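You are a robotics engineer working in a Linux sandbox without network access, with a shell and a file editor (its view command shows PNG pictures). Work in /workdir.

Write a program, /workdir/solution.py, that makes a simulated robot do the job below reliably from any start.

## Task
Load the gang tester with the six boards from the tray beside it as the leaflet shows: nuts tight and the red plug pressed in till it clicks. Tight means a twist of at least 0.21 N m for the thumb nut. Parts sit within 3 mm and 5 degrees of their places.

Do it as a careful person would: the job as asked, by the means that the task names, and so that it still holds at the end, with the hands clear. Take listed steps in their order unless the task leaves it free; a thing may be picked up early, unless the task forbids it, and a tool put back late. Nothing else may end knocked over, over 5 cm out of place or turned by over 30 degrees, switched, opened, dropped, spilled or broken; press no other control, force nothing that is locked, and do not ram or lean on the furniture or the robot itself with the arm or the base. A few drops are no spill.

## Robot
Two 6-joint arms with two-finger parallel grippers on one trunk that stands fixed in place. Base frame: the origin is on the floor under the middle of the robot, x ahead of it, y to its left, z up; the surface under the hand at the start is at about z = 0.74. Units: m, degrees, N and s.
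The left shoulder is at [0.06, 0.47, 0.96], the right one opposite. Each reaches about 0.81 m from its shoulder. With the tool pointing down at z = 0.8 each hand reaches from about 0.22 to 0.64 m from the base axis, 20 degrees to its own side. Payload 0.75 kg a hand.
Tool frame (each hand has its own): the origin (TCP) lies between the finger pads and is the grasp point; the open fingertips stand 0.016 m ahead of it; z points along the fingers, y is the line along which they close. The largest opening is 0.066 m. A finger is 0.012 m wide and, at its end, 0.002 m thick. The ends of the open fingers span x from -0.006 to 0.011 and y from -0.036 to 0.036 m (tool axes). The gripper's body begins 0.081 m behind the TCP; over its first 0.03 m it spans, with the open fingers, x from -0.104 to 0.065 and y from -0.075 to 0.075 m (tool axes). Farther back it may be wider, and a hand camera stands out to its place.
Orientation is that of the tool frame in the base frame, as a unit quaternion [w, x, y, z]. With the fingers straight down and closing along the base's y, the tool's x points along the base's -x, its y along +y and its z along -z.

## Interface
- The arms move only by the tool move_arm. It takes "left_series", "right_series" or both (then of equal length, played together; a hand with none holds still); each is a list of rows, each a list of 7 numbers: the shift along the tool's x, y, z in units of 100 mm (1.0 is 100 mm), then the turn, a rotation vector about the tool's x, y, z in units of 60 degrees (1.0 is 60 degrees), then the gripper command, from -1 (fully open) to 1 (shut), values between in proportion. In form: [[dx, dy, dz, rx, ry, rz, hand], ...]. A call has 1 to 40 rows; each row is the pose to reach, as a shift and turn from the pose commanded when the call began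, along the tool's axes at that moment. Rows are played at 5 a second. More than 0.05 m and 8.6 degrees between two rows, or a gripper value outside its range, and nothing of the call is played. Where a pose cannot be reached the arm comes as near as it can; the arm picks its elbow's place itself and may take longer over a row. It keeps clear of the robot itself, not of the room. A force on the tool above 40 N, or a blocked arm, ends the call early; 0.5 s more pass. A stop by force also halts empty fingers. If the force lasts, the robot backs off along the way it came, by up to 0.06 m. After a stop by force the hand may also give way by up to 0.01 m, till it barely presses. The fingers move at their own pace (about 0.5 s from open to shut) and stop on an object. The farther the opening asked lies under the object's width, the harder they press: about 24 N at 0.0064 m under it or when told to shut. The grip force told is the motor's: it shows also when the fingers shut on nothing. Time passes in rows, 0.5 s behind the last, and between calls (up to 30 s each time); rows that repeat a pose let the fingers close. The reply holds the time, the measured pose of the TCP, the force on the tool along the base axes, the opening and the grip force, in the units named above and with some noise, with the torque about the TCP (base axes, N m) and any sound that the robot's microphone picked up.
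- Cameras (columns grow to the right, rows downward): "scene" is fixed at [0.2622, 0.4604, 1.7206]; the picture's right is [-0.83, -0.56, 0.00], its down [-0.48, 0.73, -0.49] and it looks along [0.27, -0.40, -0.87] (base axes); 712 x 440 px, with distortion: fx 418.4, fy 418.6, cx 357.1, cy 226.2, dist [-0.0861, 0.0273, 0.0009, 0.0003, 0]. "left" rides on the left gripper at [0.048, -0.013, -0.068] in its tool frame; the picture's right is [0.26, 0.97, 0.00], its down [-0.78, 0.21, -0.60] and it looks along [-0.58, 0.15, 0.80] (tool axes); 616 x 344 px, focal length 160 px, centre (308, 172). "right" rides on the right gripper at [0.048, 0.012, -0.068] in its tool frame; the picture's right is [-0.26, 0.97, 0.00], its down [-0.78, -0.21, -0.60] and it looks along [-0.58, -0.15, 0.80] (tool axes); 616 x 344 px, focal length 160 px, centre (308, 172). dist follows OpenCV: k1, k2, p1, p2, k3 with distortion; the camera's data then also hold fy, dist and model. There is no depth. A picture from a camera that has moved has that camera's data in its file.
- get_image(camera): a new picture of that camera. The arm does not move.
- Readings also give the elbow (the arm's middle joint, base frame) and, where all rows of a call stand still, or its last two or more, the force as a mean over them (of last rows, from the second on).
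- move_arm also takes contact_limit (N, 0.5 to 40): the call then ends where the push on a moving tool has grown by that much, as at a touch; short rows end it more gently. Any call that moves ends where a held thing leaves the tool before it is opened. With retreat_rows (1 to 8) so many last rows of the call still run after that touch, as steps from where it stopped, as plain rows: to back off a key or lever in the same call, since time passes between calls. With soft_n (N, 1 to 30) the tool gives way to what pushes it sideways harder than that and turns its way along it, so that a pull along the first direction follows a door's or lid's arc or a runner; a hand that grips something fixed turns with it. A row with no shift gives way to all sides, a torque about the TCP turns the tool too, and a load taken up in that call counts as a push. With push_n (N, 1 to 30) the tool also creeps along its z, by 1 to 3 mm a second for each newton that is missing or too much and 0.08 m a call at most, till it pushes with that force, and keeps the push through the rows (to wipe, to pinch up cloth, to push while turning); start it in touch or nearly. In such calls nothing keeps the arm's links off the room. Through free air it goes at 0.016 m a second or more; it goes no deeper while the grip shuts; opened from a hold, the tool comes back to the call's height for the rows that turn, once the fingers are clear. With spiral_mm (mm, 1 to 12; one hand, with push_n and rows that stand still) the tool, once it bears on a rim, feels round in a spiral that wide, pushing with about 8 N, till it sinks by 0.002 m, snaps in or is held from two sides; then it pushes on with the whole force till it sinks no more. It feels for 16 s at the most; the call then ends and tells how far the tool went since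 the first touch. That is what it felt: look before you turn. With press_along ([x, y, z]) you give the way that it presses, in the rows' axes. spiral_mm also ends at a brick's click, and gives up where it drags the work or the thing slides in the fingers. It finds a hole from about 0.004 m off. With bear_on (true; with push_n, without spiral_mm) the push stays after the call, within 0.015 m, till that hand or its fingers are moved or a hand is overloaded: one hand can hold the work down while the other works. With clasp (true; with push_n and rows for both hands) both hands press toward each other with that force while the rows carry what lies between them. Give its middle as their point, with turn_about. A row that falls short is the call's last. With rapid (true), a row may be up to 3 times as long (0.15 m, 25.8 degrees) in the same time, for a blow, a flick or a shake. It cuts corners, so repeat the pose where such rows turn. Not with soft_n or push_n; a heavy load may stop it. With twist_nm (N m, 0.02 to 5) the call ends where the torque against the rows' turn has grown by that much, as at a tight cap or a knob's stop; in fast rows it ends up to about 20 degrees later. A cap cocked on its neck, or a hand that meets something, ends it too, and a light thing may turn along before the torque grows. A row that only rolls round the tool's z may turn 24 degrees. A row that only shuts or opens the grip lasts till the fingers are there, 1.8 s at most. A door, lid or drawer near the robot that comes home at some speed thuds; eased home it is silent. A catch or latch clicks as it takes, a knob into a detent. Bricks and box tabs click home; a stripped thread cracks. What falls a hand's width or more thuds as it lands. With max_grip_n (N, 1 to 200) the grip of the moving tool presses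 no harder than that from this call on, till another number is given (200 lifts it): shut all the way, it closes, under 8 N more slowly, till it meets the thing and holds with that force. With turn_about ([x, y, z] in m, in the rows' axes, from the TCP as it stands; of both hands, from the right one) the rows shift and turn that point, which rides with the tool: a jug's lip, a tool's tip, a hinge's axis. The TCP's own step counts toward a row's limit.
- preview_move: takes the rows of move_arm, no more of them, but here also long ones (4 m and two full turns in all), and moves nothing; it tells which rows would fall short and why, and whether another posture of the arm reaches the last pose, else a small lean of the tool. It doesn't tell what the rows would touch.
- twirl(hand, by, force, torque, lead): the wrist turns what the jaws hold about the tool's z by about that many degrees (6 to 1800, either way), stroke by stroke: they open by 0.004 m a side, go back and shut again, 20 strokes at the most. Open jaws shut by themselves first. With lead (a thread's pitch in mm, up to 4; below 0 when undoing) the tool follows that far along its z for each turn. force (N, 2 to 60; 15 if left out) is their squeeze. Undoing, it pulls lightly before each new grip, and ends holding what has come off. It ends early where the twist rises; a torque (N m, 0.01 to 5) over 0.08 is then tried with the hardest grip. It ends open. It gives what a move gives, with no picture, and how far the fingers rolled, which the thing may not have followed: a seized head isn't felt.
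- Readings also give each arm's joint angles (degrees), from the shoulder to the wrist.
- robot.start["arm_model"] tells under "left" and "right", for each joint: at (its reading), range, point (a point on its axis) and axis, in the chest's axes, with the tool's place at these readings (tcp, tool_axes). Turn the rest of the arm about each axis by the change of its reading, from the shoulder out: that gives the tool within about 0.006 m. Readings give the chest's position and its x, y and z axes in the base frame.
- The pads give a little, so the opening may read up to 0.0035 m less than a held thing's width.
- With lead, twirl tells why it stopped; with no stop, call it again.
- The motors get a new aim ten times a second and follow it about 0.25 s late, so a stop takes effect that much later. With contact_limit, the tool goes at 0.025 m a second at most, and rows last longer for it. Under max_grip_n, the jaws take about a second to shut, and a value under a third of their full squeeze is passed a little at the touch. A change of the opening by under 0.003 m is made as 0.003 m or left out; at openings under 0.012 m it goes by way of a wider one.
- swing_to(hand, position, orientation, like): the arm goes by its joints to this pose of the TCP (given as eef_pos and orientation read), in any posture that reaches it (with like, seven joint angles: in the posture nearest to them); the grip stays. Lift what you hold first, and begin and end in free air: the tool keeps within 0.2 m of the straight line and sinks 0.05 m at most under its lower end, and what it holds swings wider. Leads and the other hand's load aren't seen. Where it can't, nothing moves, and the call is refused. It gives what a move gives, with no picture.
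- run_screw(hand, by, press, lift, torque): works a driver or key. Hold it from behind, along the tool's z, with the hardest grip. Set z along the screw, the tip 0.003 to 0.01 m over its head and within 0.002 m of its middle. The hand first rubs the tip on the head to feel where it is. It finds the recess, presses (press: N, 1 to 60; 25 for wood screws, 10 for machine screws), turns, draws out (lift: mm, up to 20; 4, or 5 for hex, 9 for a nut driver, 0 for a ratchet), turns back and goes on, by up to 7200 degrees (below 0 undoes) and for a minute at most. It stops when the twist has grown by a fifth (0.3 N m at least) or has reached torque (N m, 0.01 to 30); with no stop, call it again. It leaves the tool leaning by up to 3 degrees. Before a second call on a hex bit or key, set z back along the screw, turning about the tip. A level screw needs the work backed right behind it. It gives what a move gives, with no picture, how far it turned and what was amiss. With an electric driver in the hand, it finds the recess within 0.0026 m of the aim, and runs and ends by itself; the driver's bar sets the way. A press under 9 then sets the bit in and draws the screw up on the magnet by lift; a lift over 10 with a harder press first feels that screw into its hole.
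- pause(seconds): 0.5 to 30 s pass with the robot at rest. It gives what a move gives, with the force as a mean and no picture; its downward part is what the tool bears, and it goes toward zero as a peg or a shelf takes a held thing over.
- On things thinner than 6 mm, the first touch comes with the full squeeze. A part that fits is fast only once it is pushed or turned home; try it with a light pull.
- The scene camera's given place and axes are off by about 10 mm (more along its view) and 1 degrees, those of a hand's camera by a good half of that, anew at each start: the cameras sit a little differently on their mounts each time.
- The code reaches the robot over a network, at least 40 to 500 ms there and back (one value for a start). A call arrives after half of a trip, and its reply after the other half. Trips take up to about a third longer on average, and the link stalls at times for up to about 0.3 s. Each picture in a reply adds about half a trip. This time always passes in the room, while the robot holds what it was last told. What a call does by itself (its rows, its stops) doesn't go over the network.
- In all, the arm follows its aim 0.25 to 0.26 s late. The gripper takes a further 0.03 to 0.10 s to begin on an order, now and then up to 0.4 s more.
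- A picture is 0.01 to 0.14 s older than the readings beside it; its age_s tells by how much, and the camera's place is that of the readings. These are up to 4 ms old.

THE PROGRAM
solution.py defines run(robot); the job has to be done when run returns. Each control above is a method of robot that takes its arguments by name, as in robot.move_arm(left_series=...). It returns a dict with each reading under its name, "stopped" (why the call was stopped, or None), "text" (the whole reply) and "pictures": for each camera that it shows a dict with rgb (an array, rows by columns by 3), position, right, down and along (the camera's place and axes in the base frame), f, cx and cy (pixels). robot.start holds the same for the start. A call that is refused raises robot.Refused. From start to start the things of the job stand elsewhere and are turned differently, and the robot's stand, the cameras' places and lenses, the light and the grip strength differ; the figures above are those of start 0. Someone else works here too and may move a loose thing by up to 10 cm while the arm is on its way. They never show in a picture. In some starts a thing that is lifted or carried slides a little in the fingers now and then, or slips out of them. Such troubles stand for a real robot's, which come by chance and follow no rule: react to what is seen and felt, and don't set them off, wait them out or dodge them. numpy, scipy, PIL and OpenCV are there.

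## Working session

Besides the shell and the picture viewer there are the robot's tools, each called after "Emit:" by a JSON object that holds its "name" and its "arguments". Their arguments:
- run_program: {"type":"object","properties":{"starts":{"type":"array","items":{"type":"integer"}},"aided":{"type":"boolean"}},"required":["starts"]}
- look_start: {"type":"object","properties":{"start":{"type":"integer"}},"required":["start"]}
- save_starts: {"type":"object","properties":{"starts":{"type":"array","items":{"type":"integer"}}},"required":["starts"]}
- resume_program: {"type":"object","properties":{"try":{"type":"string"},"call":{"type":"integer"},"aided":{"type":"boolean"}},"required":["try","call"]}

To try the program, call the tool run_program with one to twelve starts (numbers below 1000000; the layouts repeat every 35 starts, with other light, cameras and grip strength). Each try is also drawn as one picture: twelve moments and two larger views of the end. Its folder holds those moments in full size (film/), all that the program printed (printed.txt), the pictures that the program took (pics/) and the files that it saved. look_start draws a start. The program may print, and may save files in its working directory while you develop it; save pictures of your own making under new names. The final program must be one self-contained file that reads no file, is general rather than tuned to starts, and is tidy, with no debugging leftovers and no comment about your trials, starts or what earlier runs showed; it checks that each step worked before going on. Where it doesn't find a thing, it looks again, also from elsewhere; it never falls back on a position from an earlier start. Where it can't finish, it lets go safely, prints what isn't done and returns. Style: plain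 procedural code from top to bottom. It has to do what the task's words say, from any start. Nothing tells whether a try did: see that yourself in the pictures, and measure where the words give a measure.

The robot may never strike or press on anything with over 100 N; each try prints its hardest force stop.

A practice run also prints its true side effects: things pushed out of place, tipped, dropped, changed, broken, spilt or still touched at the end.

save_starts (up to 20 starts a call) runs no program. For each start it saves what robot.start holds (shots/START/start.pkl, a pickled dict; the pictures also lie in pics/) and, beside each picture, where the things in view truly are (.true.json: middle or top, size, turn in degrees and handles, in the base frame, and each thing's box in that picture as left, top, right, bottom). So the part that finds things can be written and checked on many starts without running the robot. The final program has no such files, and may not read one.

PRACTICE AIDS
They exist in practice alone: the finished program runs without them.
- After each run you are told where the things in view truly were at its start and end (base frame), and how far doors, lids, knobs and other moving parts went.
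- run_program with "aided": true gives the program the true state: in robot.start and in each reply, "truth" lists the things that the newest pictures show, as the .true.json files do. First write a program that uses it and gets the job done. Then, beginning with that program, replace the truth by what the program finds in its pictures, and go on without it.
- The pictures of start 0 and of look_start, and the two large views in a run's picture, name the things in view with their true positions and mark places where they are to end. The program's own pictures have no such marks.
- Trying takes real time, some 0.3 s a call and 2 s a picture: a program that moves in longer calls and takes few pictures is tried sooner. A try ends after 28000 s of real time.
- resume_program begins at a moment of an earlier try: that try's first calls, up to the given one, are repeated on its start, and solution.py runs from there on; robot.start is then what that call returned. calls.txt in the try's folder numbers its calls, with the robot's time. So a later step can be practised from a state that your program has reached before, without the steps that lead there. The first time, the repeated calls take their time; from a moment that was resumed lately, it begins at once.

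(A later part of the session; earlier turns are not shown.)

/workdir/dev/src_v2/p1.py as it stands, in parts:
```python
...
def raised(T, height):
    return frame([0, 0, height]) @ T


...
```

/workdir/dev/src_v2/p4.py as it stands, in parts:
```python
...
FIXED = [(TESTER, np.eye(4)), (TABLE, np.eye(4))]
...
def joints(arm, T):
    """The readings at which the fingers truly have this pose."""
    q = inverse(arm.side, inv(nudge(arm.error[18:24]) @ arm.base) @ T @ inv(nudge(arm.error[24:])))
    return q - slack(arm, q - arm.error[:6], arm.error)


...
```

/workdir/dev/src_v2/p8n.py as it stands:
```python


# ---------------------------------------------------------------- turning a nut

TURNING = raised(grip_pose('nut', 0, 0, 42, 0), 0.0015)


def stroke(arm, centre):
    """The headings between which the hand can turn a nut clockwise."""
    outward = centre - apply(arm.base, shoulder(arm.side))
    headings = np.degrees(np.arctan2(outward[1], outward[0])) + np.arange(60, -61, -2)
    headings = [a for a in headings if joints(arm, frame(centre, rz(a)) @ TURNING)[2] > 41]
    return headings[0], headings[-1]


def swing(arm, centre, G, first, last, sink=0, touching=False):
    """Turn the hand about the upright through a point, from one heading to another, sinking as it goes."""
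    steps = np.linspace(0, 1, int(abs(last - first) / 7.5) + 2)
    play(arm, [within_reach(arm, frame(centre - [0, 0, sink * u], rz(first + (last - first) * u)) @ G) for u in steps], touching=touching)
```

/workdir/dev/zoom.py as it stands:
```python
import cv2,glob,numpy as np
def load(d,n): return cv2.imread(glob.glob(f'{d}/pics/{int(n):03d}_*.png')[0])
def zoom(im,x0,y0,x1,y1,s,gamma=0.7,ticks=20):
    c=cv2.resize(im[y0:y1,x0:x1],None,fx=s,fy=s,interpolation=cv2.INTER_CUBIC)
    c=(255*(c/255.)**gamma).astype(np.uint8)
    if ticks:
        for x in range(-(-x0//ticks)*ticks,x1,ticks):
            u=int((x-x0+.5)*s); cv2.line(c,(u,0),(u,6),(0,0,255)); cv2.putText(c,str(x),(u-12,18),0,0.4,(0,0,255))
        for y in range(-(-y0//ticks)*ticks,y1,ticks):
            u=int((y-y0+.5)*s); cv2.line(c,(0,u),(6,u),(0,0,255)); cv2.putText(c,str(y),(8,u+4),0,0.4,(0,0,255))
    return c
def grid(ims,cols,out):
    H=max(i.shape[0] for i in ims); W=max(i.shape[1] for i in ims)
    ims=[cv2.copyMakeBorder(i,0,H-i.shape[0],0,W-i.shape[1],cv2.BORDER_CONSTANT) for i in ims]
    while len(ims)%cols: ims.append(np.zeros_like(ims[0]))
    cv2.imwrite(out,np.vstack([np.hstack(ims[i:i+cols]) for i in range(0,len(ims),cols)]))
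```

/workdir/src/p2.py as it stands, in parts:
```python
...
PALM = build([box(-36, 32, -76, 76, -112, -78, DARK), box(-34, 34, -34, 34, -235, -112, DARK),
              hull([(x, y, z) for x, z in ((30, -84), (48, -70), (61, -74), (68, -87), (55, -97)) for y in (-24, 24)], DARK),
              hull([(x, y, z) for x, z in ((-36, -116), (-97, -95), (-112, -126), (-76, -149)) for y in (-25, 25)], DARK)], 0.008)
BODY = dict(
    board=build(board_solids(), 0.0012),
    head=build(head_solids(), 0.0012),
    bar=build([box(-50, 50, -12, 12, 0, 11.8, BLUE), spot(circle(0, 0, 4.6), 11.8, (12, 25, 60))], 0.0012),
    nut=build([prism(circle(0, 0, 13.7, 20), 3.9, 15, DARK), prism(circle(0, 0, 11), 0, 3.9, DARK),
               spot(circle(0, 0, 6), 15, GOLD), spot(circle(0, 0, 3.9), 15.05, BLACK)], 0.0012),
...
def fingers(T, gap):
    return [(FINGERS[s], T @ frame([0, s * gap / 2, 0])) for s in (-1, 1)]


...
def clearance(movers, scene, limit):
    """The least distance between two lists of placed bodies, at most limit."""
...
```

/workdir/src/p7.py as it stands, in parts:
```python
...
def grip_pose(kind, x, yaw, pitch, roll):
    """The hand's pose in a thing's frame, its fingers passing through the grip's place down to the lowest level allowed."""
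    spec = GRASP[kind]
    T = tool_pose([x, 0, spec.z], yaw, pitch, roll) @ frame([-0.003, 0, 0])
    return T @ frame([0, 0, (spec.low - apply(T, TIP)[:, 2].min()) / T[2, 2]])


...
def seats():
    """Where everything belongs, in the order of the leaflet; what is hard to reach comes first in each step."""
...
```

```bash
cd /workdir; cat src/p8.py src/p8n.py src/p9.py
```

```text
# ---------------------------------------------------------------- looking about

# Where a hand looks from (base frame, for the right hand): x, y, z, yaw, pitch, roll.
LOOKOUTS = [(0.47, -0.12, 1.0, 20, 35, 170), (0.36, 0.0, 0.92, 25, 28, 170), (0.50, -0.08, 0.93, 30, 10, 0),
            (0.56, -0.33, 0.97, 5, 35, 185), (0.44, -0.36, 0.98, 5, 25, 185)]
REST = (0.36, -0.40, 1.0, 0, 15, 190)


def connect(robot, name, side):
    arm = Record(robot=robot, name=name, side=side, grip=-1.0, load=None, held=None, heard='',
                 base=frame([-0.56, 0.03, -0.74]), error=np.zeros(len(ERROR)), doubt=np.diag(ERROR ** 2),
                 seen_at=np.zeros(6), balance=np.ones(3, np.float32))
    note(arm, robot.start)
    anchor(arm)
    return arm


def posture(arm, x, y, z, yaw, pitch, roll):
    return inverse(arm.side, tool_pose([x, arm.side * y, z], arm.side * yaw, pitch, arm.side * roll))


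def park(arm, things):
    if np.abs(arm.q - posture(arm, *REST)).max() > 5:
        travel(arm, things, posture(arm, *REST))


def look(arm, things):
    view = snap(arm)
    load = [(BODY[arm.load.kind], locate(arm) @ arm.held)] if arm.load else []
    view.placed = learn(arm, view, placed(things) + load)
    view.hand = fingers(locate(arm), arm.gap)
    return view


def update_all(things, view):
    for kind in LOOKS:
        update(things, view, kind)


def calibrate(arm, things):
    """Look the table over, and learn from that where the camera sits on the hand and how the arm errs."""
    views = []
    for lookout in LOOKOUTS:
        play(arm, [posture(arm, *lookout)])
        views.append(snap(arm))
    play(arm, [posture(arm, *REST)])
    arm.eye = max((find_fingers(view) for view in views), key=lambda f: f[0])[1]
    for view in views:
        learn(arm, view)
    for view in views:
        T = locate(arm, view.q)
        view.pose, view.hand = T @ arm.eye, fingers(T, view.gap)
        update_all(things, view)


def survey(arms, things, kind):
    """Look from one place after another till a loose thing of a kind has shown."""
    for arm, other in (arms, arms[::-1]):
        park(other, things)
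        arm.grip = -1.0
        for lookout in LOOKOUTS:
            travel(arm, things, posture(arm, *lookout))
            view = look(arm, things)
            update_all(things, view)
            if any(thing.view is view for thing in loose(things, kind)):
                return


# ---------------------------------------------------------------- taking up and setting down

PRESS, CATCH = 6, 0.005


def check_load(arm, things):
    """Measure how the load sits in the fingers, and give its pose."""
    view = look(arm, things)
    body, T, scene = BODY[arm.load.kind], locate(arm), FIXED + view.hand + placed(things)
    slips = [T @ frame([0.002 * x, 0, 0.002 * z], ry(5 * a)) @ arm.held for x, z, a in product(range(-6, 7), range(-6, 7), range(-3, 4))]
    starts = [T @ arm.held, slips[search(view, body, T @ arm.held, scene, slips).argmax()]]
    pinched = np.abs(arm.held[1, :3])
    sigma = np.r_[0.004 - 0.0033 * pinched, 0.7 + 5.3 * pinched]
    kept = fit(view, body, starts[0], scene, np.minimum(sigma, [0.0007] * 3 + [0.7] * 3), (3, 2, 2))
    found = max((fit(view, body, S, scene, sigma, (3, 2, 2)) for S in starts), key=lambda f: f.share)
    if found.share < kept.share + 20 / (kept.count + 100) - 0.04:
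        found = kept
    if found.share > 0.55 and found.count > 40:
        arm.held = inv(T) @ found.pose
    arm.found = found
    return T @ arm.held


def sighted(thing, view, expected):
    """The thing's pose as this picture shows it, turned as expected."""
    if thing.view is not view:
        thing.merit = 0
        raise Trouble(f'a {thing.kind} is not where it was')
    seen = min(alike(thing.kind, level(thing.pose)), key=lambda T: np.abs(between(expected, T)[3:]).max())
    seen = frame(seen[:3, 3], expected[:3, :3]) if thing.kind == 'nut' else seen
    if apart(seen, expected) > 0.015 or abs(between(expected, seen)[5]) > 10:
        raise Trouble(f'a {thing.kind} has moved')
    return seen


def pick(arm, things, grip):
    thing = grip.thing
    arm.grip = 1 - opening(grip.width) / 0.033
    travel(arm, things, within_reach(arm, raised(grip.source @ grip.G, 0.04)))
    thing.merit = 1
    view = look(arm, things)
    update_all(things, view)
    source = sighted(thing, view, grip.source)
    if crowding(grip.width - 0.003, raised(source @ grip.G, 0.002), obstacles(things, thing)) == np.inf:
        raise Trouble(f'no room to take a {thing.kind}')
    slide(arm, raised(source @ grip.G, 0.015))
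    view = look(arm, things)
    update(things, view, thing.kind)
    source = sighted(thing, view, source)
    goal = raised(source @ grip.G, -0.0025 * (thing.kind == 'board'))
    slide(arm, goal, 0.006)
    miss = (goal - locate(arm))[:3, 3]
    if np.linalg.norm(miss * [1, 1, 0.7]) > 0.0035:
        slide(arm, frame(miss / 2) @ goal, 0.006)
    if (locate(arm) - goal)[2, 3] > 0.0055:
        raise Trouble(f'the fingers do not get down beside a {thing.kind}')
    set_fingers(arm, 0)
    if not -0.005 < arm.gap - grip.width < 0.002:
        raise Trouble(f'the fingers missed a {thing.kind}')
    held = inv(locate(arm)) @ source
    arm.load, thing.state = thing, 'held'
    arm.held = frame(held[:3, 3] * [1, 0, 1], inv(grip.G)[:3, :3])
    play(arm, upward(arm, arm.q, 0.03), 0.012)
    check_load(arm, things)


def standing_off(kind, P, target):
    """How far the highest corner of a thing stands above its place."""
    corners = BODY[kind].corners * [1, 1, 0]
    return (apply(P, corners) - apply(target, corners))[:, 2].max()


def seated(kind, P, target, play=0.0019):
    return standing_off(kind, P, target) < play and apart(P, target) < 0.002


def settle(arm, things, target):
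    """Press the load lightly onto its place, steer it by the pictures and work it about till it drops in."""
    kind, shift = arm.load.kind, np.zeros(2)
    entry = height = GRASP[kind].entry
    for turn in range(7):
        depth = max(0, height - 0.002)
        ring = circle(*shift, min(0.001 + 0.0004 * turn, 0.003), 8) if turn else []
        goals = [target @ frame([x, y, depth]) @ inv(arm.held) for x, y in [shift] + ring + [shift]]
        down = straight(arm, locate(arm, arm.goal), goals[0])
        play(arm, down + [within_reach(arm, T) for T in goals[1:]], 0.004, True, [0] * len(down) + [PRESS] * len(goals[1:]))
        P = check_load(arm, things)
        if seated(kind, P, target):
            return True
        off = between(target, P)
        if off[2] > entry + 0.008:
            raise Trouble(f'something is in the way of a {kind}')
        shift, height = np.clip(shift - 0.6 * off[:2], -0.005, 0.005), off[2] if off[2] > entry - 0.003 else 0
    return False


def press_home(arm):
    """Push the load straight down, harder and harder, till it clicks."""
    q = joints(arm, raised(locate(arm), -0.002))
    for push in range(9, 36, 3):
        if arm.force[2] < 32 and not clicked(arm):
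            play(arm, [q], 0.004, True, push)
    return clicked(arm)


def clicked(arm):
    return 'snap' in arm.heard or 'click' in arm.heard


def approach(arm, things, target):
    """Bring the load to just above its place."""
    height = GRASP[arm.load.kind].entry + HOVER
    travel(arm, things, within_reach(arm, raised(target @ inv(arm.held), height + 0.02), 30))
    check_load(arm, things)
    slide(arm, raised(target @ inv(arm.held), height))
    check_load(arm, things)


def inspect(view, thing, things, target):
    """Fit a thing where it was let go. Where the picture agrees as well with its standing over the target, that holds."""
    body, scene = BODY[thing.kind], FIXED + view.hand + placed(things, thing)
    free = fit(view, body, thing.pose, scene, [0.01] * 3 + [5] * 3)
    over = fit(view, body, target, scene, [0.001, 0.001, 0.005, 2, 2, 3])
    return over if over.share > free.share - 0.04 else free


def release(arm, things, target):
    """Let go, back off, and see where the thing has come to lie."""
    thing = arm.load
    thing.pose, thing.state, thing.merit, arm.load = locate(arm) @ arm.held, 'loose', 1, None
    ease(arm)
    set_fingers(arm, opening(arm.gap))
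    play(arm, upward(arm, arm.q, 0.03), 0.012)
    view = look(arm, things)
    found = inspect(view, thing, things, target)
    arm.found = found
    if found.share > 0.55:
        thing.pose = found.pose
    return found.share > 0.55


def set_down(arm, things, target):
    approach(arm, things, target)
    slide(arm, raised(target @ inv(arm.held), -0.003), 0.006, True)
    release(arm, things, target)


def fit_in(arm, things, target):
    """Seat the load. Tells whether it sits right once the fingers are gone."""
    thing, plug, arm.heard = arm.load, arm.load.kind == 'plug', ''
    rest = raised(target, CATCH * plug)
    for _ in range(3):
        approach(arm, things, rest)
        if settle(arm, things, rest) and (not plug or press_home(arm)):
            break
    else:
        raise Trouble(f'a {thing.kind} does not go in')
    return release(arm, things, target) and seated(thing.kind, thing.pose, target, 0.0025)


# ---------------------------------------------------------------- turning a nut

TURNING, LEAD, TIGHT = raised(grip_pose('nut', 0, 0, 42, 0), 0.0015), 0.00125, 0.21


def stroke(arm, centre):
    """The headings, clockwise, over which the hand can turn a nut."""
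    outward = centre - apply(arm.base, shoulder(arm.side))
    headings = np.degrees(np.arctan2(outward[1], outward[0])) + np.arange(60, -61, -2)
    return [a for a in headings if joints(arm, frame(centre, rz(a)) @ TURNING)[2] > 41]


def swing(arm, centre, first, last, push=0):
    """Turn the hand about the upright through a point, from one heading to another."""
    headings = np.linspace(first, last, int(abs(last - first) / 7.5) + 2)
    play(arm, [joints(arm, frame(centre, rz(a)) @ TURNING) for a in headings], touching=True, push=push)


def gauge(arm, things, nut):
    """Measure how high a nut stands on its stud."""
    view = look(arm, things)
    scene = FIXED + view.hand + placed(things, nut)
    found = max((fit(view, BODY['nut'], raised(nut.pose, h), scene, [0.0003, 0.0003, 0.004, 0.1, 0.1, 0.1]) for h in (-0.003, 0, 0.003)),
                key=lambda f: f.share)
    if found.share < 0.55:
        raise Trouble('a nut does not show on its stud')
    nut.pose = frame([*nut.pose[:2, 3], found.pose[2, 3]])


def tighten(arm, things, nut):
    """Run a nut down stroke by stroke, and turn it on till the fingers slip. Tells whether it is tight on the bar.

    The twist is read halfway through a stroke, less what the joints' friction shows there with open fingers.
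    """
    width, headings = GRASP['nut'].ways[0][2], stroke(arm, nut.pose[:3, 3])
    first, middle, last = headings[0], np.mean(headings), headings[-1]
    start, arm.grip = frame(nut.pose[:3, 3], rz(first)) @ TURNING, 1 - opening(width) / 0.033
    travel(arm, things, within_reach(arm, raised(start, 0.025)))
    look(arm, things)
    slide(arm, start)
    gauge(arm, things, nut)
    swing(arm, nut.pose[:3, 3], first, middle)
    friction, twists = arm.torque[2], [0, 0]
    swing(arm, nut.pose[:3, 3], middle, first)
    for count in range(1, 41):
        centre = nut.pose[:3, 3]
        set_fingers(arm, 0)
        if abs(arm.gap - width) > 0.003:
            raise Trouble('the fingers missed a nut')
        push = 3 if centre[2] > BAR_TOP + 0.006 else 0
        swing(arm, centre, first, middle, push)
        twists.append(arm.torque[2] - friction)
        end = middle if twists[-1] > TIGHT else last
        if end != middle:
            swing(arm, centre, middle, last, push)
        set_fingers(arm, opening(width))
        nut.pose = frame([*centre[:2], max(BAR_TOP, centre[2] - LEAD * (first - end) / 360)])
        swing(arm, nut.pose[:3, 3], end, first)
        if count % 6 == 0 or end == middle:
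            gauge(arm, things, nut)
        if sum(twist > 1.25 * TIGHT for twist in twists[-4:]) >= 3:
            break
    play(arm, upward(arm, arm.q, 0.03), 0.012)
    return nut.pose[2, 3] < BAR_TOP + 0.001 and sorted(twists)[-2] > TIGHT


# ---------------------------------------------------------------- the job

def clear_off(arm, things):
    """Open the empty hand, lift it clear, and see what lies under it."""
    set_fingers(arm, opening(arm.gap) if arm.gap > 0.012 else 0.066)
    play(arm, upward(arm, arm.q, max(0.01, 0.15 - locate(arm)[2, 3])))
    things[:] = [t for t in things if t.merit > 0]
    update_all(things, look(arm, things))


def put_aside(arm, things):
    """Lay the load on a free spot of the table."""
    kind, G = arm.load.kind, inv(arm.held)
    play(arm, upward(arm, arm.q, 0.02), 0.012)
    spots = sorted(free_spots(things, kind), key=lambda T: stance(arm, T @ G, 0.03) + crowding(arm.gap, T @ G, obstacles(things)))
    if not spots:
        raise Trouble(f'no free spot for a {kind}')
    set_down(arm, things, spots[0])


def recover(arm, things):
    """Get the hand empty and clear after a step that didn't work."""
    for _ in range(3):
        try:
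            if arm.load and arm.gap > 0.012:
                return put_aside(arm, things)
            if arm.load:
                arm.load.merit, arm.load = 0, None
            return clear_off(arm, things)
        except Trouble as trouble:
            print(trouble)


def install(arms, things, kind, seat):
    """Fill one seat. Gives the thing that sits there, or None."""
    targets = alike(kind, seat)
    for _ in range(8):
        grip = plan(arms, things, kind, targets)
        if grip.cost == np.inf:
            survey(arms, things, kind)
            continue
        arm = grip.arm
        try:
            park(arms[arm is arms[0]], things)
            pick(arm, things, grip)
            if apart(grip.target, seat) > 0.01:
                set_down(arm, things, grip.target)
            elif fit_in(arm, things, grip.target):
                grip.thing.state, grip.thing.pose = 'set', grip.target
                return grip.thing
        except Trouble as trouble:
            print(trouble)
            recover(arm, things)
    return None


def fasten(arms, things, nut):
    """Tighten a nut with the arm that has the longer stroke there. Tells whether that worked."""
    other, arm = sorted(arms, key=lambda a: len(stroke(a, nut.pose[:3, 3])))
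    for _ in range(3):
        try:
            park(other, things)
            if tighten(arm, things, nut):
                return True
        except Trouble as trouble:
            print(trouble)
            recover(arm, things)
    return False


def prepare(robot):
    left, right = arms = [connect(robot, 'left', -1), connect(robot, 'right', 1)]
    things = []
    play(left, [posture(left, *REST)])
    for arm in (right, left):
        calibrate(arm, things)
    things.append(Record(kind='stand', state='fixed', merit=1, view=None, pose=nudge(right.error[18:24]) @ right.base))
    return arms, things
```

```bash
cd /workdir; cat dev/hook.py dev/ex9.py dev/t28b.py dev/core.py dev/sub.py dev/sum.sh dev/sl.sh
```

```text
# ---- dev hooks
import pickle,time,copy,json,os,traceback
np.set_printoptions(linewidth=220,suppress=True,precision=1)
LOGF=open('log.txt','w'); NV=[0]; MM=np.array([1e3,1e3,1e3,1,1,1]); NOW=[0]; TRUTH=[None]; NC=[0]; TARGET=[np.eye(4)]
def log(*a): print('%6.1f'%NOW[0],*a,file=LOGF,flush=True)
def six(T,A=np.eye(4)):
    return np.r_[(T[:3,3]-A[:3,3])*1e3,Rotation.from_matrix(T[:3,:3]@A[:3,:3].T).as_rotvec(degrees=True)]
def wrap(name):
    def deco(f):
        if name in globals():
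            g=globals()[name]; globals()[name]=lambda *a,**k: f(g,*a,**k)
    return deco
class Spy:
    def __init__(s,r): s.r=r; s.start=r.start; s.Refused=r.Refused
    def __getattr__(s,n):
        f=getattr(s.r,n)
        def call(**k):
            NC[0]+=1
            try: out=f(**k)
            except s.Refused as e: log('REFUSED',n,e); raise
            NOW[0]=out.get('t',NOW[0])
            if out.get('truth'): TRUTH[0]=out['truth']
            txt=' '.join(l for l in out.get('text','').split('\n') if not l.startswith(('left_','right_','chest','t:')))
            if any('sound' in k or 'hear' in k for k in out): log('KEYS',[(k,out[k]) for k in out if 'sound' in k or 'hear' in k])
            if out.get('stopped') or any(w in out.get('text','') for w in('sound','click','thud','crack','short','heard')) or n not in('move_arm','get_image','swing_to'): log('TEXT',n,'|',txt[:400])
            return out
        return call
NAMES=dict(board='board',head='head',bar='bar',nut='nut',plug='plug')
def true_of(kind,P):
    tr=TRUTH[0]
    if not tr: return ''
    tr=tr['things'] if isinstance(tr,dict) else tr
    c=[(np.array(t['centre'])-[.5585,-.0298,.74],t) for t in tr if NAMES[kind] in t['name']]
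    if not c: return ''
    p,t=min(c,key=lambda c:np.linalg.norm(c[0]-P[:3,3]))
    return 'TRUE %s y%d t%d'%((p*1e3).round(1),t['yaw'],t['tilt']) if np.linalg.norm(p-P[:3,3])<.04 else 'TRUE far'
@wrap('slide')
def _(g,arm,T,*a,**k):
    A=locate(arm); g(arm,T,*a,**k); log('  slide',arm.name[0],'by',six(T,A)[:3],'err',six(locate(arm),T),'F',arm.force)
@wrap('travel')
def _(g,arm,things,q,*a,**k):
    t0=time.process_time(); g(arm,things,q,*a,**k); T=locate(arm,q); log('  travel',arm.name[0],(T[:3,3]*1e3).round(),'err',six(locate(arm),T),'q',arm.q.round(),'cpu %.1f'%(time.process_time()-t0))
@wrap('set_fingers')
def _(g,arm,gap,**k):
    A=locate(arm); g(arm,gap,**k); log('  fingers %.0f ->%.1f'%(gap*1e3,arm.gap*1e3),'moved',six(locate(arm),A)[:3],'F',arm.force)
@wrap('look')
def _(g,arm,things):
    A=locate(arm); v=g(arm,things); NV[0]+=1; arm.innov=six(locate(arm),A); arm.placed=v.placed
    if not arm.load: log('  look',NV[0],'call',NC[0],v.placed,arm.innov[:3])
    os.makedirs('views',exist_ok=True)
    pickle.dump(dict(rgb=np.clip(v.rgb,0,255).astype(np.uint8),pose=v.pose,T=locate(arm),gap=float(arm.gap),held=arm.held,load=arm.load and arm.load.kind,name=arm.name,q=arm.q,truth=TRUTH[0],
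                     things=[(t.kind,t.state,t.pose) for t in things if t.state!='held']),open('views/%d.pkl'%NV[0],'wb'))
    return v
@wrap('check_load')
def _(g,arm,things):
    H=arm.held; P=g(arm,things); f=arm.found
    log('  load v%d'%NV[0],'+' if arm.placed else '-','%.2f/%d'%(f.share,f.count),'slip',(between(H,arm.held)*MM)[[0,2,4]],'off',six(P,TARGET[0]),'up %.1f'%(1e3*standing_off(arm.load.kind,P,TARGET[0])),'Fz %.0f'%arm.force[2],true_of(arm.load.kind,P)); return P
@wrap('release')
def _(g,arm,things,*a):
    t=arm.load; r=g(arm,things,*a); f=arm.found
    log('RELEASED',t.kind,'%.2f/%d'%(f.share,f.count),six(t.pose,TARGET[0]),'up %.1f'%(1e3*standing_off(t.kind,t.pose,TARGET[0])),true_of(t.kind,t.pose)); return r
@wrap('update_all')
def _(g,things,view):
    old={id(t):t.pose for t in things}; keep=list(things); t0=time.process_time(); g(things,view)
    log('  update',''.join('%s%d '%(k,len(loose(things,k))) for k in LOOKS),'new',[(t.kind,six(t.pose)[[0,1,2,5]].round().tolist()) for t in things if id(t) not in old and t.kind!='tray' and NV[0]],'gone',[t.kind for t in keep if t.merit==0],'cpu %.1f'%(time.process_time()-t0))
def desc(o):
    if o.cost==np.inf: return None
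    z=o.G[:3,2]; return '%s c%.1f p%.0f %s from %s to %s'%(o.arm.name[0],o.cost,np.degrees(np.arctan2(z[0],-z[2])),'flip' if o.G[1,1]<0 else '',six(o.source)[[0,1,2,5]].round(),six(o.target)[[0,1,2,5]].round())
@wrap('plan')
def _(g,arms,things,kind,*a):
    t0=time.process_time(); o=g(arms,things,kind,*a); log('PLAN',kind,desc(o),'call',NC[0],'cpu %.1f'%(time.process_time()-t0))
    if o.cost<np.inf: TARGET[0]=o.target
    return o
@wrap('recover')
def _(g,*a,**k):
    log('TROUBLE',traceback.format_exc().strip().split('\n')[-1]); return g(*a,**k)
def save_state(arms,things,tag):
    ts=[Record(**{**vars(t),'view':None}) for t in things]
    pickle.dump(([{**{k:v for k,v in vars(a).items() if k!='robot'},'load':next((c for c,t in zip(ts,things) if t is a.load),None)} for a in arms],ts,NC[0]),open('state_%s.pkl'%tag,'wb')); log('STATE',tag,'call',NC[0],'cpu %.0f real %.0f'%(time.process_time(),time.time()-T0))
def load_state(robot,path):
    A,things,NC[0]=pickle.load(open(path,'rb')); return [Record(robot=robot,**{'heard':'',**a}) for a in A],things
T0=time.time()
def run(robot):
    robot=Spy(robot)
    try: main(robot)
    except Exception: log(traceback.format_exc()); print(traceback.format_exc()[-400:])
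class Stop(BaseException): pass
LIMIT=[1e9]
_call=Spy.__getattr__
def _ga(s,n):
    if NOW[0]>LIMIT[0]: log('LIMIT'); raise Stop
    return _call(s,n)
Spy.__getattr__=_ga
_run=run
def run(robot):
    try: _run(robot)
    except Stop: pass
def main(robot):
    arms,things=prepare(robot); log([(t.kind,six(t.pose)[[0,1,2,5]].round().tolist()) for t in things])
    for i,(kind,seat) in enumerate(seats()[:15]):
        save_state(arms,things,i)
        if not install(arms,things,kind,seat): log('FAILED',i); break
    save_state(arms,things,15)
from core import *
def desc(o):
    if o.cost==np.inf: return None
    z=o.G[:3,2]; return '%s c%.1f p%.0f %s x%.0f q%s'%(o.arm.name[0],o.cost,np.degrees(np.arctan2(z[0],-z[2])),'flip' if o.G[1,1]<0 else '',o.G[0,3]*1e3,joints(o.arm,o.target@o.G).round())
A,things,_=pickle.load(open('/workdir/runs/017_start13/state_0.pkl','rb')); arms=[Record(**a) for a in A]
for kind,seat in seats():
    t0=time.time(); o=choose_grip(arms,things,kind,[(None,T) for T in free_spots(things,kind)],alike(kind,seat)); t1=time.time(); g=plan(arms,things,kind,alike(kind,seat))
    print(kind,(seat[:2,3]*1e3).round(),desc(o),'%.1fs'%(t1-t0),'| plan',desc(g)[:22],'relay' if apart(g.target,seat)>.01 else '','%.1fs'%(time.time()-t1))
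    g.thing.state,g.thing.pose='set',o.target
import sys,pickle,json,glob,os,time
sys.path.insert(0,'/workdir/dev')
from zoom import *
for _f in sorted(glob.glob('/workdir/src/p*.py')): exec(compile(open(_f).read(),_f,'exec'))
np.set_printoptions(linewidth=200,suppress=True,precision=2)
def draw(view,items,s=2,crop=None,gamma=.7):
    im=cv2.resize(np.clip(view.rgb,0,255).astype(np.uint8)[...,::-1],None,fx=s,fy=s,interpolation=cv2.INTER_CUBIC); im=(255*(im/255.)**gamma).astype(np.uint8)
    for uv,c in items:
        for u in uv: cv2.circle(im,tuple(np.round((u+.5)*s*8-4).astype(int).tolist()),7,c,-1,cv2.LINE_AA,3)
    if crop: im=im[int(crop[1]*s):int(crop[3]*s),int(crop[0]*s):int(crop[2]*s)]
    return im
def picpose(p): return frame(p['position'],Rotation.from_matrix(np.array([p['right'],p['down'],p['along']]).T).as_matrix())
def read_pose(r,h): return frame(r[h+'_eef_pos'],Rotation.from_quat(np.roll(r[h+'_orientation'],-1)).as_matrix())
def mkview(rgb,pose): return Record(rgb=rgb.astype(np.float32),pose=pose,f=159.5,centre=np.array([307.5,171.5]),slopes={})
SIDE={'left':-1,'right':1}
def ortho(view,T,z,x0,x1,y0,y1,res=.0005,gamma=.6,tick=.02):
    xs=np.arange(x1,x0,-res); ys=np.arange(y1,y0,-res); X,Y=np.meshgrid(xs,ys,indexing='ij')
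    uv=pixel(view,apply(inv(view.pose)@T,np.c_[X.ravel(),Y.ravel(),np.full(X.size,z)])).reshape(*X.shape,2).astype(np.float32)
    im=cv2.remap(view.rgb,uv[...,0],uv[...,1],cv2.INTER_CUBIC); im=(255*(np.clip(im,0,255)/255)**gamma).astype(np.uint8)[...,::-1].copy()
    for x in np.arange(np.ceil(x0/tick),x1/tick)*tick:
        u=int((x1-x)/res); cv2.line(im,(0,u),(8,u),(0,0,255)); cv2.putText(im,'%d'%round(x*1e3),(10,u+4),0,.35,(0,0,255))
    for y in np.arange(np.ceil(y0/tick),y1/tick)*tick:
        u=int((y1-y)/res); cv2.line(im,(u,0),(u,8),(0,0,255)); cv2.putText(im,'%d'%round(y*1e3),(u-10,20),0,.35,(0,0,255))
    return im
def truths(n):
    th=json.load(open(f'shots/{n}/pics/000_scene.true.json'))['things']; return th
def lv(run,k):
    d=pickle.load(open(glob.glob(f'/workdir/runs/{run}*/views/{k}.pkl')[0],'rb')); v=mkview(d['rgb'],d['pose']); v.d=Record(**d); return v
def sub(f,a,b):
    f='/workdir/src/%s.py'%f if f[0]=='p' and len(f)<4 else f
    s=open(f).read(); assert s.count(a)==1,(f,a,s.count(a)); open(f,'w').write(s.replace(a,b))
#!/bin/sh
for d in /workdir/runs/$1*; do basename $d; grep -E "RELEASED|TROUBLE|FAILED|REFUSED|Error|RESULT" $d/log.txt | sed -e 's/  */ /g' -e 's/\[ /[/g' -e 's/\. / /g' -e 's/RELEASED //' -e 's/<run_path>.Trouble: //' -e 's/TRUE //' | cut -c1-${2:-110}; grep STATE $d/log.txt | tail -1; done
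#!/bin/sh
# compact log view: sl.sh run from to
sed -n "$2,$3p" /workdir/runs/$1*/log.txt | sed -e 's/  */ /g' -e 's/\[ /[/g' -e 's/ \]/]/g' -e 's/\. / /g' -e 's/\.\]/]/g' | cut -c1-${4:-170}
```

View /workdir/start0/pics/000_scene.png

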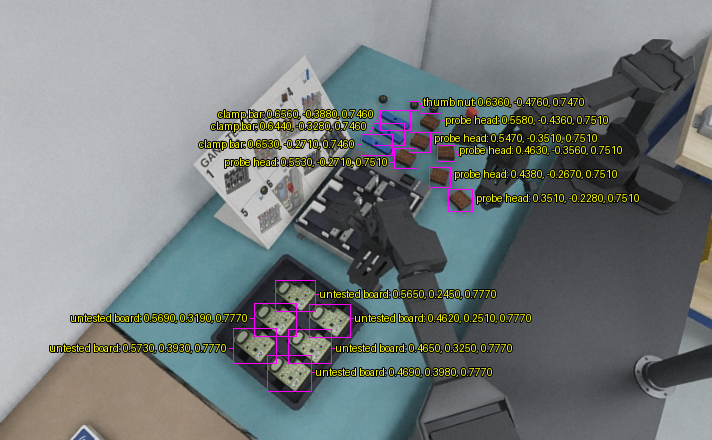

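```bash
cd /workdir; time python dev/t28b.py; ls dev | tr '\n' ' '; ls runs | tr '\n' ' '; grep -h PLAN runs/017_start13/log.txt runs/018_start13/log.txt | cut -c1-150
```

```text
board [66. 82.] l c4.4 p42 flip x-18 q[  45.   65.   39.  -37.   50. -115.] 0.5s | plan l c2.6 p6 flip x-4 q[  relay 1.7s
board [-66.   0.] r c3.0 p-15  x7 q[  50.   58.   45.  -14.   68. -126.] 2.3s | plan l c2.7 p-6  x4 q[  59. relay 3.3s
board [-66.  82.] l c2.6 p-9  x1 q[  46.   58.   44.   -6.   72. -131.] 2.1s | plan l c2.7 p-9  x1 q[  46.  0.7s
board [66.  0.] r c9.0 p42 flip x-34 q[  48.   68.   34.  -40.   54. -115.] 0.3s | plan l c3.5 p-3  x4 q[ 57.  relay 2.0s
board [ 66. -82.] r c3.2 p30 flip x-14 q[  39.   59.   47.  -25.   52. -130.] 1.5s | plan l c3.6 p-3  x4 q[ 57.  relay 3.0s
board [-66. -82.] r c2.6 p-6  x0 q[  42.   49.   61.   -6.   65. -137.] 5.4s | plan l c3.7 p-3  x4 q[57. 5 relay 7.6s
head [33.  0.] r c3.5 p45 flip x-17 q[  50.   62.   46.  -47.   49. -106.] 0.8s | plan r c4.5 p39 flip x-23 q  0.4s
head [-33.   0.] r c3.1 p-30  x-1 q[  51.   57.   48.  -29.   57. -118.] 1.1s | plan r c2.7 p-27  x-1 q[  5  0.3s
head [33. 82.] l c3.4 p36 flip x-16 q[  46.   59.   47.  -31.   52. -117.] 1.0s | plan r c3.8 p9  x-6 q[63. 6 relay 3.2s
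head [-33.  82.] l c2.9 p-21  x-2 q[  46.   57.   46.  -16.   63. -126.] 2.4s | plan r c2.8 p-3  x-5 q[59.  relay 4.1s
head [ 33. -82.] r c2.8 p18 flip x-20 q[  39.   57.   46.  -14.   64. -137.] 1.8s | plan r c3.2 p18 flip x-20 q  0.6s
head [-33. -82.] r c2.5 p-6  x-4 q[  39.   56.   46.   -6.   74. -140.] 2.6s | plan r c2.9 p-6  x-4 q[  39  0.7s
bar [0. 0.] r c3.6 p36 flip x-11 q[  50.   58.   47.  -35.   56. -115.] 1.7s | plan r c3.6 p36 flip x-11 q  0.8s
bar [ 0. 82.] l c3.4 p-30  x10 q[  47.   55.   49.  -25.   57. -121.] 1.8s | plan r c3.2 p-15  x6 q[ 56. relay 5.6s
bar [  0. -82.] r c2.9 p-15  x6 q[  40.   53.   49.  -12.   67. -137.] 3.1s | plan r c2.9 p-15  x6 q[  40  0.8s
nut [0. 0.] r c2.4 p-27  x8 q[ 39.  54.  46.  10.  55. 154.] 2.2s | plan r c2.5 p27 flip x-8 q[  1.9s
nut [ 0. 82.] l c2.3 p-24  x7 q[ 37.  53.  48.  12.  58. 154.] 2.3s | plan r c3.5 p-45  x11 q[ 43  1.6s
nut [  0. -82.] r c2.0 p-12  x5 q[ 34.  53.  45.   4.  72. 153.] 2.7s | plan r c2.4 p15 flip x-6 q[  1.3s
plug [ -60. -149.] r c1.1 p0  x3 q[34. 44. 68. -2. 67. 34.] 0.4s | plan r c1.1 p0  x3 q[34. 44  0.4s
C39.pkl V1.pkl ba.py core.py ex10.py ex11.py ex12.py ex13.py ex2.py ex3.py ex4.py ex5.py ex6.py ex7.py ex8.py ex9.py ex_base.py eyes.pkl fing.pkl fing.py geo.py hook.py kin.py lib.py par.py par2.py pnp.py rb.py refine.py rn.py rp.py sheet.py sl.sh src_v1 src_v2 sub.py sum.sh t1.py t10.py t11.py t12.py t13.py t14.pkl t14.py t15.py t16.py t17.py t18.py t19.py t2.py t20.py t21.py t22.py t23.py t24.py t25.py t26.py t27.py t28.py t28b.py t29.py t3.pkl t3.py t30.py t31.py t32.py t4.pkl t4.py t40.py t41.py t42.py t43.py t44.py t45.py t46.py t47.py t48.py t49.py t5.pkl t5.py t50.py t51.py t6.py t7.py t8.py t9.py things2.pkl views.pkl vis.py zoom.py 002_start1 004_start1 005_start1 006_start1 007_start1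 008_start11 009_start15 009_start2 009_start6 009_start9 010_start2 010_start9 011_start2 011_start9 012_start3 013_start3 014_start2 015_start13 015_start2 015_start4 015_start9 016_start9 017_start13 017_start2 017_start9 018_start13 019_start13 020_start13 021_start13 022_start13 023_start13 024_start13   79.3 PLAN board l c4.4 p39 flip from [-103.  348.   37.   -1.] to [66. 82. 56.  0.] call 25 cpu 0.3
 137.2 PLAN board l c2.6 p-9  from [ -0. 346.  35.  -1.] to [-210.   30.    4.    0.] call 45 cpu 3.6
 168.6 PLAN board r c3.4 p-15  from [-212.   29.    3.   -1.] to [-66.   0.  56. 180.] call 64 cpu 0.6
 212.5 PLAN board l c2.9 p-9  from [-102.  421.   35.   -0.] to [-66.  82.  56. 180.] call 86 cpu 0.4
 252.7 PLAN board l c3.5 p-3  from [-105.  275.   35.   -1.] to [-210.   30.    4.   90.] call 108 cpu 2.0
 282.6 PLAN board r c9.6 p48  from [-209.   29.    3.   90.] to [66.  0. 56.  0.] call 127 cpu 0.4
 331.5 PLAN board l c3.6 p3 flip from [ -1. 273.  35.  -1.] to [-210.   30.    4.   90.] call 150 cpu 2.9
 359.2 PLAN board l c2.9 p-3  from [  2. 428.  36.   0.] to [-210.   30.    4.   90.] call 163 cpu 2.3
 396.2 PLAN board r c3.3 p33 flip from [-211.   30.    4.   90.] to [ 66. -82.  56.   0.] call 182 cpu 0.2
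 445.9 PLAN board l c2.8 p0  from [  1. 285.  36.   0.] to [-210.   30.    4.    0.] call 207 cpu 5.3
 485.8 PLAN board r c2.7 p-6  from [-212.   30.    4.    0.] to [-66. -82.  56. 180.] call 228 cpu 0.7
 530.1 PLAN head r c4.7 p39 flip from [ -37. -242.    1.   -7.] to [33.  0. 55.  0.] call 250 cpu 1.4
 637.6 PLAN head r c3.6 p42 flip from [33.  1. 58.  1.] to [33.  0. 55.  0.] call 320 cpu 0.3
 735.7 PLAN head r c3.7 p42 flip from [33.  1. 58.  1.] to [33.  0. 55.  0.] call 390 cpu 0.4
 822.5 PLAN head r c4.4 p39 flip from [ -31. -307.    0.   -6.] to [33.  0. 55.  0.] call 452 cpu 0.5
 952.1 PLAN head r c4.1 p42 flip from [43. -1. 74.  0.] to [33.  0. 55.  0.] call 522 cpu 0.3
 961.7 PLAN head r c4.5 p36 flip from [  35. -238.    1.    7.] to [33.  0. 55.  0.] call 528 cpu 0.5
1104.9 PLAN head r c3.3 p42 flip from [33. -1. 76.  2.] to [33.  0. 55.  0.] call 598 cpu 0.3
1227.8 PLAN head None call 668 cpu 0.7
1238.0 PLAN head r c5.0 p36 flip from [-134. -385.   -2.   36.] to [33.  0. 55.  0.] call 673 cpu 0.9
1369.2 PLAN head r c3.4 p42 flip from [33.  0. 87.  0.] to [33.  0. 55.  0.] call 747 cpu 0.4
   0.0 PLAN head r c4.2 p39 flip from [ -37. -242.    1.   -7.] to [33.  0. 58.  0.] call 250 cpu 0.5
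 558.1 PLAN head r c3.1 p-27  from [ -31. -306.    0.   -6.] to [-33.   0.  58. 180.] call 270 cpu 0.4
 591.9 PLAN head r c2.5 p-3  from [  34. -237.    1.    7.] to [-210.   30.    0.  -90.] call 290 cpu 3.3
 624.9 PLAN head l c3.1 p33 flip from [-210.   32.    1.  -90.] to [33. 82. 58.  0.] call 309 cpu 0.4
 684.3 PLAN head r c2.5 p-6  from [-134. -382.    0.   36.] to [-210.   30.    0.   30.] call 338 cpu 5.1
 727.4 PLAN head l c2.9 p-21  from [-211.   32.    1.   30.] to [-33.  82.  58. 180.] call 359 cpu 0.4
 778.8 PLAN head r c2.8 p18 flip from [-165. -218.    0.   16.] to [ 33. -82.  58.   0.] call 387 cpu 0.5
 812.3 PLAN head r c2.5 p-6  from [-211. -303.    0.  -11.] to [-33. -82.  58. 180.] call 409 cpu 0.8
 849.8 PLAN bar r c3.7 p-36  from [  92. -306.    0.  178.] to [  0.   0.  76. 180.] call 429 cpu 0.9
 881.7 PLAN bar r c3.4 p-24  from [ 128. -239.    1.  169.] to [-210.   30.    0.  -90.] call 451 cpu 5.8
 920.1 PLAN bar l c3.3 p27 flip from [-209.   31.   -0.  -90.] to [ 0. 82. 76.  0.] call 471 cpu 0.8
 972.8 PLAN bar r c3.4 p33 flip from [ 132. -353.    1.   -1.] to [  0. -82.  76.   0.] call 497 cpu 0.9
real	1m16.906s
user	1m16.988s
sys	0m0.064s
```

```bash
cd /workdir; cat > dev/t52.py <<'E'
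from core import *
for st in ('017_start13','017_start9','017_start2'):
  A,things,_=pickle.load(open(f'/workdir/runs/{st}/state_0.pkl','rb')); arms=[Record(**a) for a in A]
  print(st,[a.error[:6].round(1) for a in arms])
  S=seats()
  sc=FIXED+[(BODY['board'],S[k][1]) for k in range(3)]
  D=S[3][1]
  for arm in arms[1:]:
   for x in (0,-0.02,-0.028,-0.034):
    for roll in (0,180):
     for p in (42,48,54,60):
        G=grip_pose('board',x,0,p if roll==0 else p,roll); T=D@G
        q=joints(arm,T); q2=joints(arm,raised(T,.013))
        if st!='017_start13' and (x!=-.02): continue
        print(x,roll,p,q.round(),q2[1:3].round(),'fing %.1f palm %.1f'%(1e3*clearance(fingers(T,.066),sc,.02),1e3*clearance([(PALM,T)],sc,.02)), 'shut %.1f'%(1e3*clearance(fingers(T,.056),sc,.02)))
E
python dev/t52.py; grep -A28 "PLAN board r c9" runs/017_start13/log.txt | cut -c1-170 | tail -18
```

```text
017_start13 [array([ 0.2,  0.1, -0. , -0.6, -0.8, -1.4]), array([-0.3, -0.1,  0. ,  1.7, -0.2, -0.5])]
0 0 42 [ 47.  79.  11. -35.  63.  55.] [78. 11.] fing 6.9 palm 13.1 shut 5.5
0 0 48 [ 48.  71.  29. -46.  52.  68.] [70. 29.] fing 6.1 palm 12.3 shut 5.5
0 0 54 [ 49.  69.  38. -58.  47.  80.] [67. 39.] fing 4.6 palm 6.2 shut 4.6
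0 0 60 [ 50.  68.  44. -70.  45.  92.] [66. 45.] fing 3.0 palm -4.0 shut 3.0
0 180 42 [  47.   79.   11.  -35.   63. -124.] [78. 11.] fing 6.8 palm 9.1 shut 5.6
0 180 48 [  48.   71.   31.  -47.   51. -111.] [69. 32.] fing 6.4 palm -3.4 shut 5.6
0 180 54 [ 49.  68.  40. -59.  47. -99.] [67. 40.] fing 5.0 palm -10.8 shut 5.0
0 180 60 [ 50.  67.  45. -71.  45. -87.] [66. 46.] fing 3.0 palm -14.5 shut 3.4
-0.02 0 42 [ 48.  69.  32. -39.  55.  64.] [68. 32.] fing -0.8 palm 20.0 shut -0.9
-0.02 0 48 [ 49.  65.  41. -50.  49.  75.] [64. 41.] fing -0.8 palm 12.4 shut -1.2
-0.02 0 54 [ 51.  64.  47. -62.  46.  86.] [63. 48.] fing -0.9 palm 1.7 shut -1.8
-0.02 0 60 [ 52.  64.  52. -74.  45.  98.] [62. 52.] fing -0.9 palm -1.6 shut -1.8
-0.02 180 42 [  48.   68.   34.  -40.   54. -115.] [67. 34.] fing 0.8 palm 8.8 shut 0.8
-0.02 180 48 [  50.   65.   43.  -51.   48. -104.] [64. 43.] fing 0.6 palm -1.7 shut 0.6
-0.02 180 54 [ 51.  64.  48. -62.  46. -93.] [62. 49.] fing 0.4 palm -11.0 shut 0.4
-0.02 180 60 [ 52.  64.  52. -74.  45. -81.] [62. 53.] fing 0.3 palm -15.5 shut 0.3
-0.028 0 42 [ 49.  66.  37. -41.  53.  66.] [65. 37.] fing -0.9 palm 20.0 shut -1.6
-0.028 0 48 [ 50.  64.  45. -51.  48.  77.] [62. 45.] fing -0.9 palm 11.6 shut -1.7
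-0.028 0 54 [ 51.  63.  50. -63.  46.  89.] [61. 51.] fing -0.9 palm 1.7 shut -1.8
-0.028 0 60 [ 52.  63.  54. -75.  46. 100.] [61. 55.] fing -0.9 palm -1.8 shut -1.8
-0.028 180 42 [  49.   65.   39.  -41.   52. -113.] [64. 39.] fing -0.4 palm 10.8 shut -0.4
-0.028 180 48 [  50.   63.   46.  -52.   48. -102.] [62. 46.] fing -0.2 palm 2.4 shut -0.2
-0.028 180 54 [ 51.  63.  51. -64.  45. -91.] [61. 52.] fing 0.1 palm -4.6 shut 0.1
-0.028 180 60 [ 52.  63.  55. -76.  45. -79.] [61. 56.] fing 0.3 palm -14.9 shut 0.3
-0.034 0 42 [ 49.  65.  40. -41.  52.  68.] [63. 40.] fing -0.9 palm 20.0 shut -1.6
-0.034 0 48 [ 50.  63.  47. -52.  48.  79.] [61. 47.] fing -0.9 palm 11.6 shut -1.7
-0.034 0 54 [ 52.  62.  52. -64.  46.  90.] [60. 53.] fing -0.9 palm 1.7 shut -1.2
-0.034 0 60 [ 53.  62.  56. -76.  46. 102.] [60. 57.] fing -0.9 palm -2.0 shut -1.2
-0.034 180 42 [  49.   64.   42.  -42.   52. -111.] [63. 42.] fing -0.4 palm 12.3 shut -0.4
-0.034 180 48 [  51.   62.   49.  -53.   47. -100.] [61. 49.] fing -0.2 palm 5.0 shut -0.2
-0.034 180 54 [ 52.  62.  53. -65.  45. -89.] [60. 54.] fing 0.1 palm -3.5 shut 0.1
-0.034 180 60 [ 53.  62.  57. -76.  45. -78.] [60. 57.] fing 0.3 palm -9.0 shut 0.3
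017_start9 [array([ 0.1,  0.3,  0.3, -2.4,  1.3, -0.4]), array([ 0.3, -0.2,  0.3, -1.2, -1.1, -0.1])]
-0.02 0 42 [ 47.  68.  32. -36.  55.  63.] [67. 32.] fing -0.8 palm 20.0 shut -0.9
-0.02 0 48 [ 48.  65.  42. -48.  49.  74.] [64. 42.] fing -0.8 palm 12.4 shut -1.2
-0.02 0 54 [ 49.  64.  48. -60.  46.  86.] [62. 48.] fing -0.9 palm 1.7 shut -1.8
-0.02 0 60 [ 50.  64.  52. -72.  46.  98.] [62. 53.] fing -0.9 palm -1.6 shut -1.8
-0.02 180 42 [  47.   68.   34.  -37.   54. -116.] [66. 34.] fing 0.8 palm 8.8 shut 0.8
-0.02 180 48 [  48.   65.   43.  -48.   49. -105.] [64. 43.] fing 0.6 palm -1.7 shut 0.6
-0.02 180 54 [ 50.  64.  49. -60.  46. -93.] [62. 49.] fing 0.4 palm -11.0 shut 0.4
-0.02 180 60 [ 51.  64.  52. -72.  46. -81.] [62. 53.] fing 0.3 palm -15.5 shut 0.3
017_start2 [array([-0.4,  0.1, -0.1,  1.9,  0.7, -3.4]), array([-0.4, -0.2,  0.2,  0.9,  1.4,  0.3])]
-0.02 0 42 [ 49.  67.  36. -40.  52.  65.] [66. 36.] fing -0.8 palm 20.0 shut -0.9
-0.02 0 48 [ 50.  64.  44. -51.  47.  76.] [63. 44.] fing -0.8 palm 12.4 shut -1.2
-0.02 0 54 [ 51.  63.  50. -63.  45.  88.] [62. 50.] fing -0.9 palm 1.7 shut -1.8
-0.02 0 60 [ 52.  63.  53. -74.  44.  99.] [62. 54.] fing -0.9 palm -1.6 shut -1.8
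-0.02 180 42 [  49.   65.   40.  -40.   50. -114.] [64. 39.] fing 0.8 palm 8.8 shut 0.8
-0.02 180 48 [  50.   63.   47.  -51.   45. -103.] [62. 47.] fing 0.6 palm -1.7 shut 0.6
-0.02 180 54 [ 51.  62.  52. -63.  43. -91.] [61. 52.] fing 0.4 palm -11.0 shut 0.4
-0.02 180 60 [ 52.  63.  55. -75.  43. -79.] [61. 56.] fing 0.3 palm -15.5 shut 0.3
 321.3   load v37 + 0.68/238 slip [ 2.7 -1.7  4.9] off [ 3.7 -0.8 29.8  1.2  3.6  1.6] up 33.0 Fz 2 TRUE [70. -1. 87.] y-88 t4
 324.0   slide r by [ -4.7   1.4 -17.3] err [-0.5  0.7  1.6  0.2 -0.2  0.3] F [1.3 1.3 3. ]
 324.0   load v38 + 0.86/228 slip [-0.5  0.  -0.1] off [-1.2  0.9 14.8  0.2 -0.2  0.2] up 15.1 Fz 3 TRUE [65.  1. 72.] y-90 t0
 327.0   load v39 - 0.74/248 slip [ 1.7 -0.2  0.1] off [ 0.9  1.  -0.4  0.1 -0.2 -0.3] up -0.2 Fz 6 TRUE [66.  1. 58.] y-90 t1
 329.9   fingers 66 ->65.9 moved [ 0.4 -0.5  0.5] F [ 7.1  8.2 -2.6]
 331.5   look 40 call 150 True [ 0.  -0.1  0. ]
 331.5 RELEASED board 0.95/310 [ 0.7  0.7 -0.4  0.  -0.1 -0.2] up -0.3 TRUE [66.  1. 57.] y-90 t0
 331.5 STATE 4 call 150 cpu 106 real 353
 331.5 PLAN board l c3.6 p3 flip from [ -1. 273.  35.  -1.] to [-210.   30.    4.   90.] call 150 cpu 2.9
 342.3   travel r [-200. -369.  261.] err [-0.7  1.5 -0.3  0.1  0.2  0.3] q [  16.  -18.  121.   -4.   62. -153.] cpu 0.2
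 346.6   travel l [ -3. 273.  88.] err [ 0.6 -0.5  0.9 -0.  -0.1 -0.3] q [  25.   45.   65.   -0.   68. -154.] cpu 0.1
 346.6   look 41 call 155 False [0. 0. 0.]
 346.6   update board2 head6 bar4 nut3 plug1  new [] gone [] cpu 1.6
 350.1   slide l by [  0.7  -0.  -25.6] err [-0.2 -0.4  1.  -0.1 -0.  -0.1] F [ 2.  -0.3  2.1]
 350.1   look 42 call 157 False [0. 0. 0.]
 353.2   slide l by [ -0.    0.4 -18.8] err [ 1.5 -0.6  8.2 -0.1 -0.2  0.2] F [-3.7  1.5 12.2]
 354.8   slide l by [ -2.2   0.9 -12.3] err [ 3.1 -1.4 12.  -0.3 -0.6  0.5] F [ 0.4  0.1 18. ]
 356.2   fingers 0 ->13.7 moved [-0.7 -8.1 -0.9] F [ 3.9 -2.7 13.8]
```

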